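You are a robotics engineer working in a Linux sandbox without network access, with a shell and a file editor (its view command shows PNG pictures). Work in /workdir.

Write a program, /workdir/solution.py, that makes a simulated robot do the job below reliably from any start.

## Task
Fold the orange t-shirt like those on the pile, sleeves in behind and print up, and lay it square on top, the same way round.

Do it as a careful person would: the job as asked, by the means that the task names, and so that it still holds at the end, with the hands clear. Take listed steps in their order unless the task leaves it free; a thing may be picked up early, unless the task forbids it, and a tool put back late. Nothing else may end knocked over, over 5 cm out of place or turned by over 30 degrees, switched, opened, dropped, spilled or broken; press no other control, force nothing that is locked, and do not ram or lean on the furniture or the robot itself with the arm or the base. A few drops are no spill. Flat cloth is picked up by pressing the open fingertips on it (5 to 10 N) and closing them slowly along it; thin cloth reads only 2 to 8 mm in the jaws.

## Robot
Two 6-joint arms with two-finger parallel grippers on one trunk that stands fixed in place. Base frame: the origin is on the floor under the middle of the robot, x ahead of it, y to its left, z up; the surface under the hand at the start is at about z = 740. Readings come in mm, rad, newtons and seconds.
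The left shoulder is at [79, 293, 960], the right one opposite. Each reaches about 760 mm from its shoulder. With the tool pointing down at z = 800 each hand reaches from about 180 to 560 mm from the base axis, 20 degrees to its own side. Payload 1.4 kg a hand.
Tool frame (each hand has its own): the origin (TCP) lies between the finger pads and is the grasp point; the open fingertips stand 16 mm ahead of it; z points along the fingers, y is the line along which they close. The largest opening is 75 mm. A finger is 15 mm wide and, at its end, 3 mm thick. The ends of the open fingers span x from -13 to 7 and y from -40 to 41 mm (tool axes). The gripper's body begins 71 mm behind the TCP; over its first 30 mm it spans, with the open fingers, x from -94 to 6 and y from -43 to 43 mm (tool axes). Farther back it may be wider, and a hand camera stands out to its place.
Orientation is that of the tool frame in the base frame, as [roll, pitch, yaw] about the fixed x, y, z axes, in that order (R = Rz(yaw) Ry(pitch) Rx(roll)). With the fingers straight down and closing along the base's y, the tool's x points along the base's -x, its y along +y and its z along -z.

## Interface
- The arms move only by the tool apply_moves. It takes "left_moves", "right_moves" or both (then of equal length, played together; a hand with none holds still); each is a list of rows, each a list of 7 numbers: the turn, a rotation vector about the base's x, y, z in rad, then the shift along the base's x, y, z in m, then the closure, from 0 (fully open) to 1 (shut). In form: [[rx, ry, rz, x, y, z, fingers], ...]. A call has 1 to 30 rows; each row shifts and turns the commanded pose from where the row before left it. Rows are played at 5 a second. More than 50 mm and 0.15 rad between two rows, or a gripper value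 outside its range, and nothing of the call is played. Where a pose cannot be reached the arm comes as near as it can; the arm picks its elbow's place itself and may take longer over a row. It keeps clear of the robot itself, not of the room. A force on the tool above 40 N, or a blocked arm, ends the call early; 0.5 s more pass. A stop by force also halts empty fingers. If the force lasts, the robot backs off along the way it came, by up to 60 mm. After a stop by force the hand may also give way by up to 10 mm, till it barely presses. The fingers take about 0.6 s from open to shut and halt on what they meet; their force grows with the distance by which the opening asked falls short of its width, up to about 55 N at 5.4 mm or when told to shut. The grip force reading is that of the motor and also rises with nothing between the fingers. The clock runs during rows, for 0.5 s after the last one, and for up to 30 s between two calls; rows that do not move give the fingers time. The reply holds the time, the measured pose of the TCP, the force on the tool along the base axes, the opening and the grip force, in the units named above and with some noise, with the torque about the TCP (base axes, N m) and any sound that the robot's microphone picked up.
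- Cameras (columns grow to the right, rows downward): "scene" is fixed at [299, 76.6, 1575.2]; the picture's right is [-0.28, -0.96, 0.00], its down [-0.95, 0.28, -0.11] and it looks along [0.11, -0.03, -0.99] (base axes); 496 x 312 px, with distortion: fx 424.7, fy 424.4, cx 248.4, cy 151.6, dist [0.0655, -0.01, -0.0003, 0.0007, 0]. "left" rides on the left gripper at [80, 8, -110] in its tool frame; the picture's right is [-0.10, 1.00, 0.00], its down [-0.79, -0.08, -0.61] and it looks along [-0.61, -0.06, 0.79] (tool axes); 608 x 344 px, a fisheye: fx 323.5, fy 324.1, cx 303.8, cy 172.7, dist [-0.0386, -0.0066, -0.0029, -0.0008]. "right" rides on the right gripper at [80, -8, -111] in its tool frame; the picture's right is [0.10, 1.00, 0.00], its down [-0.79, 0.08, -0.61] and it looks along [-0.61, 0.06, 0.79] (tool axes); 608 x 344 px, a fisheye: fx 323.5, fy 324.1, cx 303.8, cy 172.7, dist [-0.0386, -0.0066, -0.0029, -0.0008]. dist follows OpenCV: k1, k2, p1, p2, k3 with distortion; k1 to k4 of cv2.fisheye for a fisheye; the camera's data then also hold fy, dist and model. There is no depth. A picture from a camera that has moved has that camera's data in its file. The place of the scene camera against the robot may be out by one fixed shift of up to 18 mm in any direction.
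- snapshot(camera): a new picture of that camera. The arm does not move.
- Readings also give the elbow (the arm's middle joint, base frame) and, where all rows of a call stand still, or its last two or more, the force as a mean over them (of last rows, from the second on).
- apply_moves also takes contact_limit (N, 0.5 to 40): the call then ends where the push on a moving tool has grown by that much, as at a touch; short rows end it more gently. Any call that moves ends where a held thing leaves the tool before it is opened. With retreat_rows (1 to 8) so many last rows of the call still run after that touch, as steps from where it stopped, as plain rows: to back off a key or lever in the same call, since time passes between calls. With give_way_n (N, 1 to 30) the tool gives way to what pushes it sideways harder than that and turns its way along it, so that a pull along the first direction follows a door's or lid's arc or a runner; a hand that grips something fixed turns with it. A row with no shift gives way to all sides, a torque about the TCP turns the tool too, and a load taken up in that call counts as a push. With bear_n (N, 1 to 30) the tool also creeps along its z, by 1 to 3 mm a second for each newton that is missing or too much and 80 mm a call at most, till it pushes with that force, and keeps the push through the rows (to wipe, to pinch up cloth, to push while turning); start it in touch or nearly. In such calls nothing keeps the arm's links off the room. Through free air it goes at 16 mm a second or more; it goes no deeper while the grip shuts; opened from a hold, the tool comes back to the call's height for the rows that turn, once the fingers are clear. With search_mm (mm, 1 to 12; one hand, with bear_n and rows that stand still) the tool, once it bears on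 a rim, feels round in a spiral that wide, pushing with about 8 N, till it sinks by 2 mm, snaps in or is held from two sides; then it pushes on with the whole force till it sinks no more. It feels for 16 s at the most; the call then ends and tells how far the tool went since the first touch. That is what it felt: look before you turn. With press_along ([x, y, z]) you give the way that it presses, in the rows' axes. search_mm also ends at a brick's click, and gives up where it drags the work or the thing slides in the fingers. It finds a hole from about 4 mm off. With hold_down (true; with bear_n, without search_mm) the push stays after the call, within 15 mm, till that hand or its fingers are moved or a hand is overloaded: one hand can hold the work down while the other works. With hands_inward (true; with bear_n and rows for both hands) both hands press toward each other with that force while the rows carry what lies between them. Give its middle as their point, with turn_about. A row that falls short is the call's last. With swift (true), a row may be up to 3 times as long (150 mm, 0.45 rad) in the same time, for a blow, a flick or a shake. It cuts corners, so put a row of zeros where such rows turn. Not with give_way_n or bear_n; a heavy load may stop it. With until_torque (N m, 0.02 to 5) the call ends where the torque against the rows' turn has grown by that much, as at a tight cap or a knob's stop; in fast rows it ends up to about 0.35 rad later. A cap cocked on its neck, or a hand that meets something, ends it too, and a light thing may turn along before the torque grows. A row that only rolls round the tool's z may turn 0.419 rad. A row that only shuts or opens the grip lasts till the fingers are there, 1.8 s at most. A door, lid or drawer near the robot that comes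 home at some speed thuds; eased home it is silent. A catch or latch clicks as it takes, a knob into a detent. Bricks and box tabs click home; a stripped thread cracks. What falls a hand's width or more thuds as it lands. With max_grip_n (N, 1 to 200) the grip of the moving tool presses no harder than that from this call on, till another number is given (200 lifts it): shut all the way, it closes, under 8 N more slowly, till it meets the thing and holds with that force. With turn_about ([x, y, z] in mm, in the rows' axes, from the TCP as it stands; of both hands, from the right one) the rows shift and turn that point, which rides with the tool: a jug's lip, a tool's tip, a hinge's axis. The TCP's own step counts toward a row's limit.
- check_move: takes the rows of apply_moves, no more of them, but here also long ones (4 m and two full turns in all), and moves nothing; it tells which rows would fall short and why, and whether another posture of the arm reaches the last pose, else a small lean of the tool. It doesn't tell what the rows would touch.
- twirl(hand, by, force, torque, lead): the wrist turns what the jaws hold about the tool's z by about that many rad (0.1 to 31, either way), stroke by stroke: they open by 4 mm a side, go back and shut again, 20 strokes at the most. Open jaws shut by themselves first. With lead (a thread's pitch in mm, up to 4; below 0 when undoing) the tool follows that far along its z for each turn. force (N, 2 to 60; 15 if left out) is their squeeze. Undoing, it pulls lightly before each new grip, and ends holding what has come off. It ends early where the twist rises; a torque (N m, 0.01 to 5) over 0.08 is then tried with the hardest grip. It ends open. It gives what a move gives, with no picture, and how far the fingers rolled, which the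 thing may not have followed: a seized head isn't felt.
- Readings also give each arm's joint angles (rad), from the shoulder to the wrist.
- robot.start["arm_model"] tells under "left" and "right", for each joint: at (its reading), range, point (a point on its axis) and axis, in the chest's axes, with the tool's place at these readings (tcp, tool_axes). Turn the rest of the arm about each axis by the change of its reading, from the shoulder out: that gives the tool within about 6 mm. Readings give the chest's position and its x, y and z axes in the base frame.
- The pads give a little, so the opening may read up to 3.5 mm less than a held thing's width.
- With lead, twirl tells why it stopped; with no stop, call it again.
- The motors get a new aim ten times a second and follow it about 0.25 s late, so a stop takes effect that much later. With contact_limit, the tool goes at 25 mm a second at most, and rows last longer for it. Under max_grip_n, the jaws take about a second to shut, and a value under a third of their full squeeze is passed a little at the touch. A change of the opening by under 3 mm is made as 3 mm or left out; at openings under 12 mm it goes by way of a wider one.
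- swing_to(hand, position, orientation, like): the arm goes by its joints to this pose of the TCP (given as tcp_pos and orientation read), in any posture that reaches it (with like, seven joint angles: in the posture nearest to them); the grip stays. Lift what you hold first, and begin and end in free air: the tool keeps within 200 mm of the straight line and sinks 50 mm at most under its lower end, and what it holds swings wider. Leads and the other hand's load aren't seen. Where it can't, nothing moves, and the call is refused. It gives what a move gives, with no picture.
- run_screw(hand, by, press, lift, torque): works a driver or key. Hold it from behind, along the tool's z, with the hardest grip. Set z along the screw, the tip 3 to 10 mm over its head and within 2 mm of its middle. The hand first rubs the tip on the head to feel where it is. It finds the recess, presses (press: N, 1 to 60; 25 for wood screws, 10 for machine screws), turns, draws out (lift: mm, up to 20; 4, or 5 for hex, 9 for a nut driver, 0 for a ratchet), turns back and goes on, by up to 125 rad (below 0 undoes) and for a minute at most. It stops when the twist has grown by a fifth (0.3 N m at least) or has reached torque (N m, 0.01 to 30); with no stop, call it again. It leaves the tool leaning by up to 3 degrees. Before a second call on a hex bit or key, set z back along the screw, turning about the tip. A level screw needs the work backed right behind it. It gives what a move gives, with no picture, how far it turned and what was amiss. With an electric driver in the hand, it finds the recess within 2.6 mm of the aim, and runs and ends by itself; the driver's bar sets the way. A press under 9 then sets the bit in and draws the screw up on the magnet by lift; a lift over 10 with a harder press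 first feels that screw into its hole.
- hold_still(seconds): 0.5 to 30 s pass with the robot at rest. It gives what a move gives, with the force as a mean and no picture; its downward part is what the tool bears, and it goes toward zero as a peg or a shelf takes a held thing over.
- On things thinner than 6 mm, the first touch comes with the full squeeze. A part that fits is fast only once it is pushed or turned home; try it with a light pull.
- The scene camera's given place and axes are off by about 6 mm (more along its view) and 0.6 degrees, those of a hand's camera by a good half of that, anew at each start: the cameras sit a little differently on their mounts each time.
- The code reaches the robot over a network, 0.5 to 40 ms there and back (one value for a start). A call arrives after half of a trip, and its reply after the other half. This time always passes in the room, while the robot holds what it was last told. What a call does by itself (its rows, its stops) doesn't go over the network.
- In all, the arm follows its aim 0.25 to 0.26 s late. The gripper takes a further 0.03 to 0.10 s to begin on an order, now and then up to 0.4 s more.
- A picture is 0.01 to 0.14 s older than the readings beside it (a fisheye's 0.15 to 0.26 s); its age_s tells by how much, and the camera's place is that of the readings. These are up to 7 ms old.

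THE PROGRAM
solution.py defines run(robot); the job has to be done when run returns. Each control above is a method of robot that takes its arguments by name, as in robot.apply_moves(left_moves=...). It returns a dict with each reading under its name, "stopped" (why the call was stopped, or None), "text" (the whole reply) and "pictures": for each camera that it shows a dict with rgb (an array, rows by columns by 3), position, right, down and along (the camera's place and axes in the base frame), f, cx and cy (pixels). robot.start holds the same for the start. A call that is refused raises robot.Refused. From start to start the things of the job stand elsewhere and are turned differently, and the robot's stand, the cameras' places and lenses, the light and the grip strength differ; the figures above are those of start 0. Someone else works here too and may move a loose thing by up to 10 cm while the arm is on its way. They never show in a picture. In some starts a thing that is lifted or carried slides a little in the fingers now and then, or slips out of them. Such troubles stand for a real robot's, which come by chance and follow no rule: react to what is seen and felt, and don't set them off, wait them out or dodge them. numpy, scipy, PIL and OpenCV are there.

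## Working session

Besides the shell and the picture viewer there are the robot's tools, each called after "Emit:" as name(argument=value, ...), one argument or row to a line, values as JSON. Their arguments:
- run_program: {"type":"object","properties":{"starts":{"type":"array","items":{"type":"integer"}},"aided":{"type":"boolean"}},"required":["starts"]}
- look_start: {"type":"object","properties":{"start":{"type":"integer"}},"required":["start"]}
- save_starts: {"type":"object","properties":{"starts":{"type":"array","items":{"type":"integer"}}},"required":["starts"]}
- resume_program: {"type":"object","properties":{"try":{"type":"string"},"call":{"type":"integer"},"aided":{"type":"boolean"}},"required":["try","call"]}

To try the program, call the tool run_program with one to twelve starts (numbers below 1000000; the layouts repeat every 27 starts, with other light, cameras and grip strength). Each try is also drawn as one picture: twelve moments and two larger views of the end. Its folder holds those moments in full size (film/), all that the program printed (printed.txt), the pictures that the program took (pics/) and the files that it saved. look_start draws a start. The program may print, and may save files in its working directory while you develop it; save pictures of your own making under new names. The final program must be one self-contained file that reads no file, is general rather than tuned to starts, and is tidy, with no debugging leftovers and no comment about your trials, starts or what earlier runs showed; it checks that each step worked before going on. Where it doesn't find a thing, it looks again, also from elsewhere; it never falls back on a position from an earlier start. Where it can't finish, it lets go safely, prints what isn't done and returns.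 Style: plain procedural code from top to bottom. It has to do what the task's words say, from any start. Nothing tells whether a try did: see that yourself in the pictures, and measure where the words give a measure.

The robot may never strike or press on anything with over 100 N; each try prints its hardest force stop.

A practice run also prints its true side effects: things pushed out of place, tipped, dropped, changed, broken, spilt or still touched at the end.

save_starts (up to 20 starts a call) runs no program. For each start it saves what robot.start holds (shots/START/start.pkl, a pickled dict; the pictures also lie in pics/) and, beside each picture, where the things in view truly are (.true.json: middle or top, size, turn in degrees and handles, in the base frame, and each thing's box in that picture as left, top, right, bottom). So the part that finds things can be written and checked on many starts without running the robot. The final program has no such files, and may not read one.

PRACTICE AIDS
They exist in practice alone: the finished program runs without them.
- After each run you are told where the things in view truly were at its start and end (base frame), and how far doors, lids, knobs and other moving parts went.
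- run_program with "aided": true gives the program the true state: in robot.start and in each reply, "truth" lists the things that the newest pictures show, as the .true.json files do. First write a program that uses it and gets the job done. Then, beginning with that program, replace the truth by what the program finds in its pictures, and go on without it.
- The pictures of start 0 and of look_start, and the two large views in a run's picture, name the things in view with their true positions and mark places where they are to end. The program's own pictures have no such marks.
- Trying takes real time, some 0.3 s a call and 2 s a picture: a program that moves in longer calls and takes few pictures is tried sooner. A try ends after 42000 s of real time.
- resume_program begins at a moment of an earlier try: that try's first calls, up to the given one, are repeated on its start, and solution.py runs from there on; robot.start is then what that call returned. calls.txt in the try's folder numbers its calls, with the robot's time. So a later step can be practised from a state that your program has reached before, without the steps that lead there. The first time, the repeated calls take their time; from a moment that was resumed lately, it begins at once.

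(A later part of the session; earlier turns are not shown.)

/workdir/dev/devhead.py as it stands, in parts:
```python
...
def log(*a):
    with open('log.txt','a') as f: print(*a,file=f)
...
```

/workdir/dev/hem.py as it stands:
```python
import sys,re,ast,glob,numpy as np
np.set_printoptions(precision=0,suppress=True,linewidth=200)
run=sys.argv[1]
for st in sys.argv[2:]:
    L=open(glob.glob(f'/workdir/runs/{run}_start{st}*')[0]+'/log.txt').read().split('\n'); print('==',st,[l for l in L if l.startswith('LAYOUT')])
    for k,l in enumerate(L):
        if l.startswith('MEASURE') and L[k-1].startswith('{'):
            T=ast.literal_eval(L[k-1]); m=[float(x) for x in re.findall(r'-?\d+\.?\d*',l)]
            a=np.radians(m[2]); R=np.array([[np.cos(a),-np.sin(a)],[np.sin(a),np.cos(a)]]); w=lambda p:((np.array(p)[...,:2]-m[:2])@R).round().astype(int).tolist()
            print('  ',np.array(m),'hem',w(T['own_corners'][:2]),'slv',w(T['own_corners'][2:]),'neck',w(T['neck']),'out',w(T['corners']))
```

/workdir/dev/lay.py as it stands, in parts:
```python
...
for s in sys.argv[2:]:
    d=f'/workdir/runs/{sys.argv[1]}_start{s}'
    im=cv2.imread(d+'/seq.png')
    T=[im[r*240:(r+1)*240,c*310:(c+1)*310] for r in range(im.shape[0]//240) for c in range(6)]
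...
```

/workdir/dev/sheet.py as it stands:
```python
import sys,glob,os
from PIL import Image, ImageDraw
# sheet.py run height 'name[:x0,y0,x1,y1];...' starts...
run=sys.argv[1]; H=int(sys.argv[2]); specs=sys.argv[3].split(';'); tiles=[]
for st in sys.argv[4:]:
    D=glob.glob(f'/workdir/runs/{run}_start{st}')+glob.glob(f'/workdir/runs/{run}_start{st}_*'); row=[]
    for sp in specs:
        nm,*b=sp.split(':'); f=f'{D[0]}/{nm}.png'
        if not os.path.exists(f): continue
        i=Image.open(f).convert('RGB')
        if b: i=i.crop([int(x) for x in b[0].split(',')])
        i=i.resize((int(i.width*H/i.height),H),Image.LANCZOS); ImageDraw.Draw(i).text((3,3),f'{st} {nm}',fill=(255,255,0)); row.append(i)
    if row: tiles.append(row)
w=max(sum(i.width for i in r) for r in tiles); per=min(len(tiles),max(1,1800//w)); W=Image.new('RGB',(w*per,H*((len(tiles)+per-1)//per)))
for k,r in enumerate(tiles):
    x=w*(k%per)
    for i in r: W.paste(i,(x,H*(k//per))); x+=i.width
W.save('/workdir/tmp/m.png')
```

```bash
cd /workdir/dev; python3 sheet.py 038 225 'packet:0,0,400,400;turned:0,0,400,400;laid;final' 270 271 273 274 276 277 278 279 280 281 282 283; for s in 270 271 273 274 276 277 278 279 280 281 282 283; do echo "== $s $(grep -E 'LAYOUT' ../runs/038_start$s/log.txt)"; sed -n '/^STEP laying/,$p' ../runs/038_start$s/log.txt | grep -E 'MEASURE|RESULT|PILE now|held|pinch left|depth|TROUBLE|leant|!!' | cut -c1-150 | grep -v "^ c" | awk '/PILE now/{n++} n<2 || /TROUBLE|!!/' | tr '\n' '|' | sed 's/  */ /g'; echo; done
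```

```text
== 270 LAYOUT 0 6 28
MEASURE [ 706.1 261.7 -168.2] 225 221|depth 41.35716419976012| held left [ 59. -16.] 6.9| held right [54. 18.] 6.9|pinch left [143. -83.] 159 1|PILE now in seen frame [6. 0.] -0.5 771.0|RESULT corners [[11, 105], [19, -109], [218, -91], [196, 104]] own [[190, 85], [201, -58], [138, 26], [130, -3]] neck [220. 4.] top 815.0| !! right hand OOR: row 9 (row 9: joint 4 at its end (1 is at the shoulder); short by 5.0 mm and 0.122 rad)|
== 271 LAYOUT 1 3 34
MEASURE [ 695.5 278.5 -161.8] 220 190|depth 32.59407263823982| held left [ 56. -18.] 8.7| held right [51. 25.] 6.2|pinch left [163. -77.] 144 3|PILE now in seen frame [10. 7.] -2.6 771.0|RESULT corners [[15, 93], [15, -95], [216, -92], [214, 92]] own [[210, 79], [207, -81], [140, 35], [115, -32]] neck [208. 13.] top 819.0| !! right hand OOR: row 9 (row 9: joint 4 at its end (1 is at the shoulder); short by 4.0 mm and 0.122 rad)|
== 273 LAYOUT 3 6 28
MEASURE [ 699.7 255.9 -171.6] 224 187|depth 40.21095068842175| held left [ 60. -15.] 7.0| held right [60. 25.] 6.4|pinch left [157. -74.] 142 5|PILE now in seen frame [11. 5.] -0.9 771.0|RESULT corners [[-7, 73], [6, -116], [194, -106], [184, 94]] own [[184, 68], [188, -92], [116, 34], [116, -51]] neck [196. 17.] top 815.0|
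== 274 LAYOUT 4 6 34
MEASURE [ 710.4 259.5 -169.7] 220 197|depth 32.734425486688394| held left [ 53. -19.] 7.2| held right [53. 28.] 7.8|pinch left [154. -72.] 147 4|PILE now in seen frame [20. 10.] -3.7 771.0|RESULT corners [[-1, -81], [197, -90], [212, 127], [13, 119]] own [[217, 118], [192, -77], [120, 45], [115, -20]] neck [202. -2.] top 820.0|
== 276 LAYOUT 6 3 34
MEASURE [ 711.5 256.6 -171.9] 224 190|depth 39.08489199109573| held left [ 58. -19.] 8.2| held right [53. 22.] 4.0|pinch left [166. -69.] 144 2|PILE now in seen frame [-0. 0.] -0.1 771.0|RESULT corners [[2, -87], [200, -74], [192, 104], [-3, 103]] own [[192, 77], [196, -33], [118, 33], [99, -5]] neck [202. 9.] top 822.0|
== 277 LAYOUT 7 3 28
MEASURE [ 694.4 277.8 -163.5] 226 184|depth 42.0| held left [ 65. -18.] 6.5| held right [57. 26.] 7.9|pinch left [158. -77.] 141 4|PILE now in seen frame [17. 8.] -1.8 771.0|RESULT corners [[0, 99], [-6, -88], [188, -89], [200, 84]] own [[190, 31], [174, -71], [129, 31], [112, -39]] neck [203. -2.] top 817.0| !! right hand OOR: row 11 (row 11: joint 4 at its end (1 is at the shoulder); short by 5.0 mm and 0.122 rad)|
== 278 LAYOUT 8 6 34
MEASURE [ 689.9 277.2 -162. ] 225 195|depth 41.96197418024889| held left [ 40. -13.] 3.0| held right [61. 24.] 5.3| !! stopped in row 2 (left hand): the force on the tool passed its limit at 40 N (the readings are from after the stop); the commanded pose is now t| held left [ 51. -22.] 4.2| held right [64. 25.] 5.3|pinch left [173. -77.] 146 1|PILE now in seen frame [11. 3.] -0.7 771.0|RESULT corners [[20, -88], [213, -118], [244, 71], [44, 98]] own [[234, 43], [202, -104], [146, 32], [120, -33]] neck [228. -23.] top 824.0|
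== 279 LAYOUT 9 3 28
MEASURE [703. 245.8 195.2] 216 194|depth 23.967261469471282| held left [ 43. -18.] 3.0| held right [42. 22.] 4.0| held left [ 62. -26.] 7.5| held right [42. 21.] 4.0|pinch left [144. -76.] 145 -2|PILE now in seen frame [-5. -3.] -1.1 771.0|RESULT corners [[6, -59], [201, -83], [232, 94], [40, 118]] own [[224, 75], [186, -54], [129, 39], [120, -20]] neck [211. -0.] top 825.0|
== 280 LAYOUT 10 6 28
MEASURE [705.3 250.3 196.5] 227 196|depth 42.0| held left [ 68. -20.] 8.0| held right [54. 26.] 4.3|pinch left [145. -79.] 147 3|PILE now in seen frame [10. 3.] -1.5 771.0|RESULT corners [[21, 103], [2, -85], [202, -99], [213, 100]] own [[204, 72], [193, -65], [141, 31], [127, -20]] neck [219. 3.] top 816.0|
== 281 LAYOUT 11 3 28
MEASURE [ 684.9 282.2 -159.7] 212 186|depth 22.0| held left [ 41. -17.] 4.4| held right [41. 22.] 6.3|pinch left [166. -76.] 141 3|PILE now in seen frame [3. 4.] -1.3 771.0|RESULT corners [[-8, 38], [13, -117], [216, -94], [217, 76]] own [[206, 50], [212, -56], [94, 21], [118, -35]] neck [146. -89.] top 836.0|TROUBLE the pile was not found|TROUBLE its print does not show the right way round|TROUBLE its print does not show the right way round|TROUBLE its print does not show the right way round|
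== 282 LAYOUT 12 6 34
MEASURE [ 706.7 263. -171.2] 227 196|depth 42.0| held left [ 55. -16.] 6.7| held right [65. 25.] 8.0|pinch left [159. -85.] 147 4|PILE now in seen frame [22. 11.] -3.9 771.0|RESULT corners [[-17, 68], [1, -120], [199, -96], [184, 89]] own [[184, 53], [176, -94], [123, 26], [113, -50]] neck [198. 5.] top 816.0|
== 283 LAYOUT 13 3 34
MEASURE [692.9 235.4 191.7] 203 195|depth 22.0| held left [ 46. -16.] 6.2| held right [36. 22.] 5.9|pinch left [153. -81.] 146 3|PILE now in seen frame [ 5. -3.] -1.6 771.0|RESULT corners [[12, -102], [217, -91], [218, 95], [0, 81]] own [[211, 80], [207, -80], [108, 42], [102, -45]] neck [134. -68.] top 841.0|TROUBLE the pile was not found|TROUBLE its print does not show the right way round|TROUBLE its print does not show the right way round|TROUBLE its print does not show the right way round|
```

View /workdir/tmp/m.png

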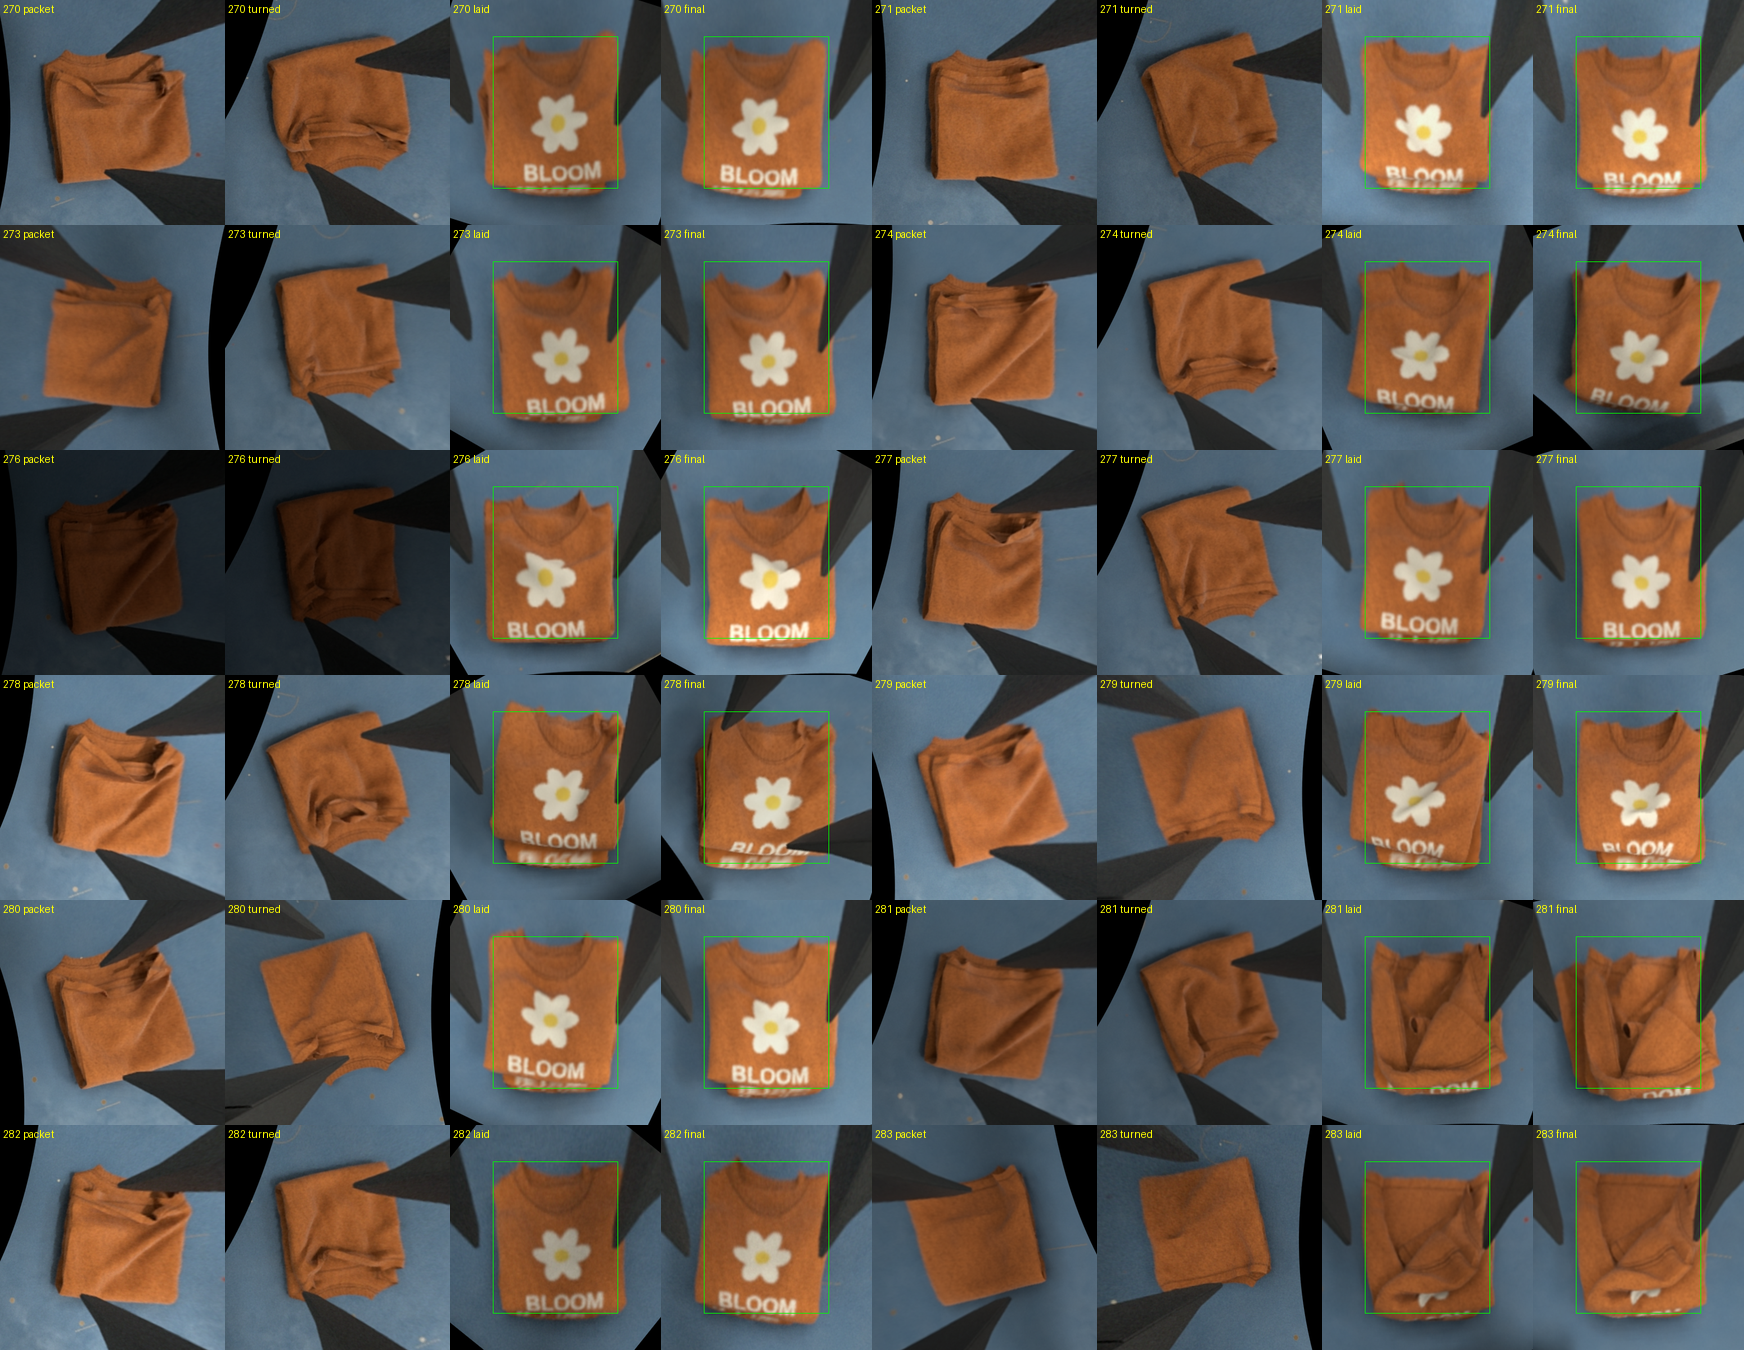

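```bash
cd /workdir/dev; cat > cl.py <<'E'
import cv2,numpy as np,sys,re
rows=[]
for s in sys.argv[2:]:
    d=f'/workdir/runs/{sys.argv[1]}_start{s}'
    im=cv2.imread(d+'/seq.png')
    T=[im[r*240:(r+1)*240,c*310:(c+1)*310] for r in range(im.shape[0]//240) for c in range(6)]
    L=open(d+'/log.txt').read()
    n=len(re.findall(r'shove .*\n(?!.*shove)(?!.*!!)',L.split('STEP laying')[0].split('STEP drawing')[1]))
    T=T[2+2*n:]
    t=cv2.imread(d+'/turned.png')[:400,:400]; t=cv2.resize(t,(240,240))
    row=np.hstack([t,T[0],T[2],T[4],T[1],T[3],T[5]]); cv2.putText(row,s,(3,15),0,.6,(0,255,255),2); rows.append(row)
cv2.imwrite('/workdir/tmp/m.png',cv2.resize(np.vstack(rows),None,fx=.92,fy=.92,interpolation=cv2.INTER_AREA))
E
python3 cl.py 038 281 283 279 278 271; cd ../runs; for s in 281 283 279 278; do echo "== $s"; sed -n '/^depth/,/^pinch right/p' 038_start$s/log.txt | tail -n +4 | grep -vE "^   (held|creep)|^pinch" | sed 's/ t=[0-9/]*//; s/op=[0-9.]*//g; s/stopped in row.*/STOP/; s/ re=[0-9]*//g' | cut -c1-170 | head -18; done; cd ../dev; python3 hem.py 038 281 283 279 278 | awk '/==/{print} {l=$0} /^   \[ *[67]/{a[NR]=$0; print}' | cut -c1-170
```

```text
== 281
 c154 clasp |l [448 277 803] e=[-2  1 -1] tilt=60  |r [513 138 808] e=[1 1 4] tilt=60 
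   offset left -6.285692445535231
   offset left None
   offset left -1.0658141036401503e-14
   offset left None
   offset right 6.05863179922164
   offset right -6.292214559109105
   offset right 2.9649983514224827
   offset right -0.5073522281518663
 c158 clasp |l [454 278 772] e=[-2 -1 -1] tilt=60  |r [503 143 777] e=[2 3 4] tilt=61 
 c159 clasp |l [454 278 757] e=[  0   1 -15] tilt=60  |r [500 141 762] e=[ -3  -2 -15] tilt=60 
 c162 creep |l [469 282 756] e=[ 2 -1 -1] tilt=61  |r [512 149 762] e=[-2  3  0] tilt=61 
 c163 creep |l [482 286 756] e=[-1 -1  0] tilt=62  |r [523 156 761] e=[-2  2  0] tilt=62 
 c164 creep |l [492 288 756] e=[-1 -1  0] tilt=62  |r [537 163 761] e=[1 2 0] tilt=62 
 c167 clasp |l [503 296 746] e=[  8   1 -10] tilt=63  |r [547 162 754] e=[ 3  2 -7] tilt=63 
== 283
 c162 clasp |l [468 270 805] e=[0 0 1] tilt=59  |r [497 115 805] e=[-1  1  0] tilt=60 
   offset left -4.258069133625346
   offset left None
   offset left 2.6645352591003757e-15
   offset left None
   offset right -9.745122919236216
   offset right -17.963421232668892
   offset right 6.402309226357142
   offset right -1.3706973051658666
 c166 clasp |l [473 272 772] e=[1 1 0] tilt=59  |r [495 134 771] e=[-3  0 -1] tilt=60 
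 c167 clasp |l [475 272 763] e=[ 2 -1 -9] tilt=60  |r [496 136 766] e=[ 1  3 -5] tilt=61 
 c170 creep |l [488 274 762] e=[-1 -1  0] tilt=61  |r [507 144 766] e=[-3  5  0] tilt=62 
 c171 creep |l [501 275 763] e=[ 0 -1  0] tilt=61  |r [520 151 766] e=[-1  4  0] tilt=62 
 c172 creep |l [515 278 763] e=[1 0 0] tilt=61  |r [533 155 766] e=[0 2 0] tilt=62 
 c175 clasp |l [526 284 753] e=[  6   0 -10] tilt=61  |r [541 148 754] e=[  2  -4 -12] tilt=61 
== 279
 c161 clasp |l [466 260 807] e=[2 0 2] tilt=60  |r [503 108 807] e=[0 0 3] tilt=60 
   offset left -6.806047763643436
   offset left 10.230613865271081
   offset left -4.706431499494113
   offset left -0.27313657172162864
   offset right -2.1346574181819813
   offset right -10.29200007342974
   offset right 3.9271431202806424
   offset right -0.8345121791300449
 c165 clasp |l [472 271 773] e=[-1 -1  1] tilt=60  |r [500 118 773] e=[1 0 1] tilt=60 
 c166 clasp |l [473 271 761] e=[  1   0 -12] tilt=61  |r [500 118 760] e=[  0   0 -13] tilt=60 
 c169 creep |l [491 274 764] e=[ 4 -2  4] tilt=62  |r [513 127 760] e=[-1  5  0] tilt=62 
 c170 creep |l [500 276 760] e=[-4 -1 -4] tilt=62  |r [526 133 760] e=[0 2 0] tilt=62 
 c171 creep |l [512 278 760] e=[-2 -2  0] tilt=62  |r [537 138 760] e=[-1  2  0] tilt=62 
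 c174 clasp |l [524 285 752] e=[ 8  1 -9] tilt=63  |r [547 136 750] e=[  3   1 -10] tilt=62 
 c177 clasp |l [527 284 763] e=[ 5  2 -1] tilt=64 
 c178 clasp |l [528 283 762] e=[ 1  0 -1] tilt=65 
 c181 creep |l [540 279 762] e=[1 4 0] tilt=65 
== 278
 c167 clasp |l [440 279 803] e=[-2 -1  0] tilt=54  |r [505 139 807] e=[0 1 2] tilt=60 
   offset left -1.4962532841103493
   offset left 2.57551050669562
   offset left -1.172344576074131
   offset left 0.24554129544837588
   offset right -0.3494813395769665
   offset right -14.73087293127101
   offset right 8.098437041088301
   offset right -0.41116751529193823
 c171 clasp |l [440 285 769] e=[-4  1 -2] tilt=53  |r [494 152 774] e=[1 2 2] tilt=60 
 c172 clasp |l [440 285 756] e=[  0   0 -13] tilt=53  |r [495 153 766] e=[ 1  2 -8] tilt=61 
 c175 creep |l [443 286 757] e=[-11  -3   0] tilt=54  |r [505 161 766] e=[-3  4  0] tilt=62 
 c176 creep |l [443 286 756] e=[7 2 0] tilt=54  |r [517 168 766] e=[-1  2  0] tilt=62 
 c177 creep |l [448 287 756] e=[-8 -3  0] tilt=53  |r [530 174 766] e=[0 2 0] tilt=63 
 c178 creep |l [448 287 757] e=[9 2 0] tilt=53  |r [544 179 766] e=[0 0 0] tilt=63 
 c179 creep |l [462 291 756] e=[ 1 -1 -1] tilt=54  |r [550 181 766] e=[2 1 0] tilt=63 
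 c180 creep |l [467 292 757] e=[-8 -3  1] tilt=54 
 c181 creep |l [468 292 757] e=[9 2 0] tilt=54 
== 281 ['LAYOUT 11 3 28']
   [ 686.  283. -160.  210.  187.] hem [[190, -56], [183, 59]] slv [[104, -30], [121, 32]] neck [204, 8] out [[195, -92], [193, 98], [0, 94], [1, -94]]
   [ 685.  282. -160.  212.  186.] hem [[189, -57], [183, 59]] slv [[103, -30], [120, 31]] neck [203, 7] out [[194, -93], [193, 97], [0, 94], [0, -94]]
== 283 ['LAYOUT 13 3 34']
   [694. 235. 192. 203. 196.] hem [[197, -76], [193, 71]] slv [[123, -48], [118, 34]] neck [202, -1] out [[203, -91], [205, 85], [-3, 96], [-3, -88]]
   [693. 235. 192. 203. 195.] hem [[197, -75], [192, 72]] slv [[122, -47], [117, 34]] neck [201, 0] out [[203, -91], [204, 86], [-4, 96], [-4, -88]]
== 279 ['LAYOUT 9 3 28']
   [703. 245. 195. 217. 195.] hem [[186, -75], [176, 48]] slv [[143, -46], [121, 24]] neck [219, -4] out [[206, -104], [215, 87], [3, 92], [6, -95]]
   [703. 246. 195. 216. 194.] hem [[186, -74], [176, 49]] slv [[143, -45], [121, 25]] neck [219, -3] out [[206, -103], [215, 89], [2, 92], [7, -94]]
== 278 ['LAYOUT 8 6 34']
   [ 691.  280. -161.  224.  194.] hem [[188, -51], [176, 77]] slv [[125, -41], [129, 25]] neck [219, 3] out [[205, -94], [211, 93], [3, 87], [12, -99]]
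   [ 690.  277. -162.  225.  195.] hem [[186, -51], [173, 76]] slv [[124, -42], [127, 24]] neck [217, 3] out [[204, -94], [208, 94], [0, 84], [11, -101]]
```

View /workdir/tmp/m.png

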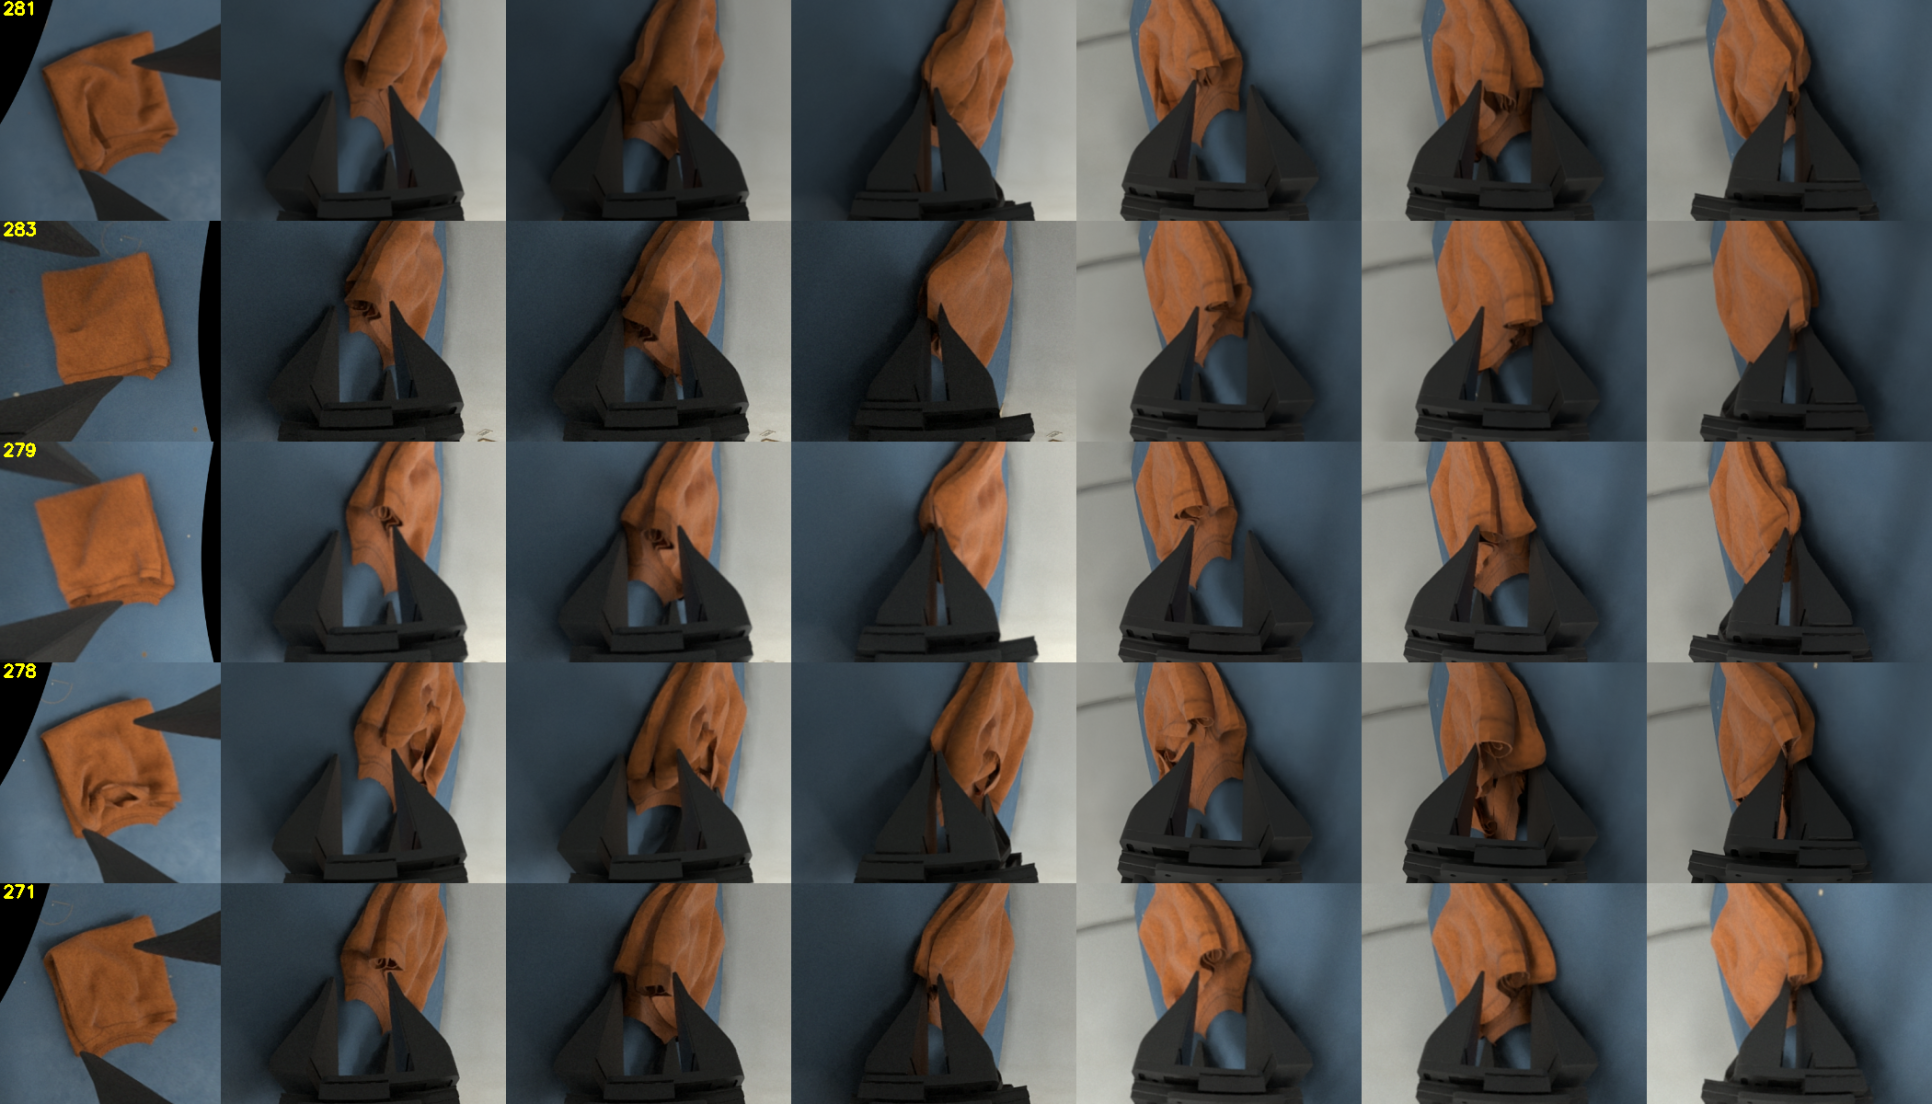

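```bash
cd /workdir/dev; cat > layq.py <<'E'
import sys,re,ast,glob,numpy as np
np.set_printoptions(precision=0,suppress=True,linewidth=200)
run=sys.argv[1]
for st in sys.argv[2:]:
    X=open(glob.glob(f'/workdir/runs/{run}_start{st}*')[0]+'/log.txt').read()
    if 'STEP laying' not in X: continue
    pre,post=X.split('STEP laying',1); post=post.split('STEP putting')[0]
    fits=re.findall(r'\npile \[(.*?)\] ([\d.]+)',pre.split('shove')[-1]); m=np.array(max(fits,key=lambda f:float(f[1]))[0].split(),float)
    a=np.radians(m[2]); R=np.array([[np.cos(a),-np.sin(a)],[np.sin(a),np.cos(a)]]); w=lambda p:((np.array(p)[...,:2]-m[:2])@R).round().astype(int).tolist()
    tops=[ast.literal_eval(l[4:]) for l in post.split('\n') if l.startswith('TOP')]
    T=[ast.literal_eval(l) for l in post.split('\n') if l.startswith('{')]
    s=f"{st} {re.search('LAYOUT.*',X)[0][7:]} yaw {m[2]:.0f} top "+' '.join('-' if t is None else str((np.array(w(t['centre']))-[114,0]).tolist())+('' if t['centre'][2]>760 else 'B') for t in tops)
    s+=' '+re.search(r'seen frame (\[.*?\] \S+)',post)[1]
    h=T[1]; low=min(h['corners'],key=lambda c:c[2]); s+=f" hang low {w(low)} z{low[2]:.0f}"
    f=T[-1]; c=sorted(w(f['corners'])); s+=f" | fold {c[0][0]},{c[1][0]} far {c[2][0]},{c[3][0]} neck {w(f['neck'])} hem {[x[0] for x in w(f['own_corners'][:2])]} sides {sorted(x[1] for x in c)} top {f['top_z']:.0f}"
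    print(s)
E
python3 layq.py 038 270 271 273 274 276 277 278 279 280 281 282 283;  python3 layq.py 037 243 244 246 247 249 250 252 253 254 255 256; sed -n '/^STEP folding in the right/,/^STEP folding the shirt in half/p' ../runs/038_start270/log.txt | sed 's/ t=[0-9/]*//' | cut -c1-200
```

```text
270 0 6 28 yaw 18 top [7, -1] [7, -1] [6. 0.] -0.5 hang low [-51, -123] z861 | fold 18,25 far 203,224 neck [227, 3] hem [197, 207] sides [-109, -93, 102, 105] top 815
271 1 3 34 yaw 11 top [8, 2] [11, 2] [10.  7.] -2.6 hang low [9, 73] z835 | fold 21,30 far 222,229 neck [219, 10] hem [224, 214] sides [-95, -89, 89, 99] top 819
273 3 6 28 yaw 30 top [2, 3] [12, 4] [11.  5.] -0.9 hang low [5, 67] z842 | fold 5,15 far 196,204 neck [207, 19] hem [196, 198] sides [-110, -103, 79, 97] top 815
274 4 6 34 yaw -23 top [10, 3] [21, 2] [20. 10.] -3.7 hang low [-53, 106] z832 | fold 14,41 far 212,241 neck [222, -6] hem [244, 207] sides [-93, -72, 123, 127] top 820
276 6 3 34 yaw -30 top [0, 0] [0, 0] [-0.  0.] -0.1 hang low [-24, -108] z851 | fold -3,2 far 192,200 neck [202, 9] hem [192, 196] sides [-87, -74, 103, 104] top 822
277 7 3 28 yaw 17 top [5, 5] [17, 4] [17.  8.] -1.8 hang low [-8, 90] z833 | fold 8,20 far 202,219 neck [220, -1] hem [208, 189] sides [-87, -80, 85, 107] top 817
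278 8 6 34 yaw -29 top [11, 2] [11, 2] [11.  3.] -0.7 hang low [-10, 89] z852 | fold 30,56 far 222,256 neck [239, -23] hem [246, 212] sides [-117, -85, 72, 101] top 824
279 9 3 28 yaw -3 top [-4, -5] [-4, -5] [-5. -3.] -1.1 hang low [-7, -92] z832 | fold 0,37 far 194,229 neck [206, -7] hem [220, 180] sides [-90, -62, 87, 115] top 825
280 10 6 28 yaw 26 top [6, 0] [11, 0] [10.  3.] -1.5 hang low [-10, -107] z838 | fold 10,34 far 209,225 neck [229, 0] hem [216, 201] sides [-101, -82, 97, 105] top 816
281 11 3 28 yaw 19 top [4, 1] [4, 1] [3. 4.] -1.3 hang low [0, -121] z848 | fold -4,14 far 218,222 neck [148, -89] hem [211, 214] sides [-114, -95, 42, 75] top 836
282 12 6 34 yaw 39 top [5, 0] [22, 3] [22. 11.] -3.9 hang low [-58, -128] z848 | fold 9,15 far 212,214 neck [220, 2] hem [209, 191] sides [-109, -98, 80, 87] top 816
283 13 3 34 yaw -12 top [5, -7] [5, -7] [ 5. -3.] -1.6 hang low [-107, 3] z829 | fold 7,14 far 219,225 neck [137, -75] hem [218, 209] sides [-105, -100, 77, 85] top 841
243 0 58 11 yaw 20 top  [8. 1.] -0.8 hang low [-52, 81] z792 | fold 22,27 far 219,222 neck [224, -5] hem [215, 219] sides [-111, -106, 75, 79] top 819
244 1 60 15 yaw 14 top  [3. 5.] -1.4 hang low [38, -85] z789 | fold 18,18 far 186,197 neck [202, 3] hem [194, 191] sides [-105, -92, 101, 102] top 827
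246 3 58 11 yaw 28 top  [9. 1.] -0.9 hang low [-46, 106] z792 | fold 9,21 far 198,230 neck [227, -24] hem [202, 202] sides [-108, -92, 62, 98] top 823
247 4 58 15 yaw -23 top  [ 6. -1.] -0.6 hang low [-5, -106] z797 | fold 13,32 far 204,223 neck [219, 12] hem [209, 220] sides [-106, -95, 94, 118] top 817
249 6 60 15 yaw -30 top  [21. 12.] -3.4 hang low [-5, -107] z804 | fold 7,28 far 204,219 neck [220, 15] hem [192, 208] sides [-101, -74, 75, 95] top 824
250 7 60 11 yaw 17 top  [9. 3.] -0.9 hang low [-16, 73] z810 | fold 20,20 far 212,221 neck [228, -9] hem [192, 189] sides [-106, -104, 74, 82] top 823
252 9 60 11 yaw -2 top  [-1.  2.] -3.6 hang low [-56, -106] z803 | fold 2,8 far 200,212 neck [208, 2] hem [199, 203] sides [-98, -97, 93, 95] top 819
253 10 58 11 yaw 23 top  [6. 2.] -0.6 hang low [12, 73] z784 | fold 3,31 far 197,219 neck [214, -4] hem [194, 214] sides [-127, -114, 67, 86] top 817
254 11 60 11 yaw 39 top  [ 8. 18.] -5.1 hang low [-27, -106] z790 | fold -6,6 far 189,196 neck [201, 13] hem [194, 189] sides [-104, -96, 85, 97] top 818
255 12 58 15 yaw 39 top  [2. 4.] -1.2 hang low [35, -88] z784 | fold 19,19 far 190,193 neck [203, -11] hem [185, 168] sides [-103, -99, 80, 91] top 826
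256 13 60 15 yaw -13 top  [16.  2.] -2.1 hang low [-3, 71] z795 | fold 10,32 far 208,229 neck [213, 3] hem [206, 219] sides [-119, -109, 70, 93] top 817
STEP folding in the right side
refit [291.4 -21.4   5. ]
 c33 scoop |r [ 638 -246  826] e=[ 2 -3  1] re=1 tilt=28 op=45.1
 c34 scoop |r [ 634 -242  784] e=[-2  1 -6] re=1 tilt=26 op=45.1
 c35 scoop |r [ 637 -242  776] e=[1 1 2] re=0 tilt=27 op=45.1
   offset right 1.0667844697366444
   offset right 5.1514348342607263e-14
 c38 scoop |r [ 639 -244  761] e=[3 0 9] re=1 tilt=28 op=45.1
 c39 scoop |r [ 639 -243  744] e=[ -1   1 -16] re=0 tilt=27 op=45.1
 c40 scoop |r [ 639 -224  741] e=[ 3 -3 -3] re=1 tilt=28 op=1.8
   held right 17 1.8
 c41 scoop |r [ 631 -225  742] e=[ -9  -1 -25] re=2 tilt=26 op=1.8
 c42 lay_down |r [622   0 811] e=[ 2  2 19] re=0 tilt=42 op=0.0
   !! stopped in row 11 (right hand): the held thing left the tool; the commanded pose is now the measured one
 c43 let_go |l [281 436 933] e=[0 0 0] re=0 tilt=0 op=75.0 |r [621  -1 811] e=[-1  0  0] re=0 tilt=41 op=30.1
 c44 park |l [280 439 933] e=[ 0 -1  3] re=1 tilt=0 op=75.0 |r [ 280 -436  932] e=[0 4 2] re=1 tilt=1 op=75.0
 c45 park |r [ 280 -441  930] e=[ 0 -1  0] re=0 tilt=0 op=75.0
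{'name': 'orange t-shirt', 'centre': [527.0, 16.0, 744.0], 'corners': [[285.0, 144.0, 742.0], [311.0, -154.0, 754.0], [723.0, -97.0, 748.0], [623.0, 258.0, 742.0]], 'top_z': 761.0, 'own_corners': [[30
STEP folding in the left side
refit [291.7 -21.9   4.9]
 c48 scoop |l [593 257 826] e=[0 2 1] re=1 tilt=18 op=45.0
 c49 scoop |l [593 257 788] e=[ 0  1 -2] re=0 tilt=15 op=45.0
 c50 scoop |l [596 256 778] e=[3 1 4] re=0 tilt=16 op=45.0
   offset left -2.7306359428288562
   offset left 1.0302869668521453e-13
 c53 scoop |l [594 253 756] e=[1 0 4] re=0 tilt=16 op=45.0
 c54 scoop |l [594 253 750] e=[ 0  0 -6] re=0 tilt=16 op=45.0
 c55 scoop |l [601 234 749] e=[5 2 0] re=1 tilt=17 op=1.8
   held left 17 1.8
 c56 scoop |l [595 232 751] e=[ -7  -2 -24] re=2 tilt=16 op=1.8
 c57 lay_down |l [615  18 808] e=[-5 -1  4] re=2 tilt=38 op=1.8
 c58 lay_down |l [628 -28 785] e=[ 5 -4  7] re=1 tilt=47 op=1.8
 c59 lay_down |l [629 -68 781] e=[2 1 3] re=0 tilt=53 op=27.7
 c60 lay_down |l [622 -62 837] e=[ -5   2 -16] re=1 tilt=53 op=27.7
 c61 park |l [284 436 937] e=[ 4 -4  7] re=1 tilt=1 op=74.7
{'name': 'orange t-shirt', 'centre': [530.0, -11.0, 746.0], 'corners': [[294.0, 71.0, 751.0], [312.0, -152.0, 754.0], [723.0, -95.0, 747.0], [710.0, 115.0, 748.0]], 'top_z': 769.0, 'own_corners': [[30
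STEP folding the shirt in half
```

```bash
cd /workdir/dev; python3 sheet.py 038 300 'step1;step2;strip' 270 281 278 279
```

```text
(no output)
```

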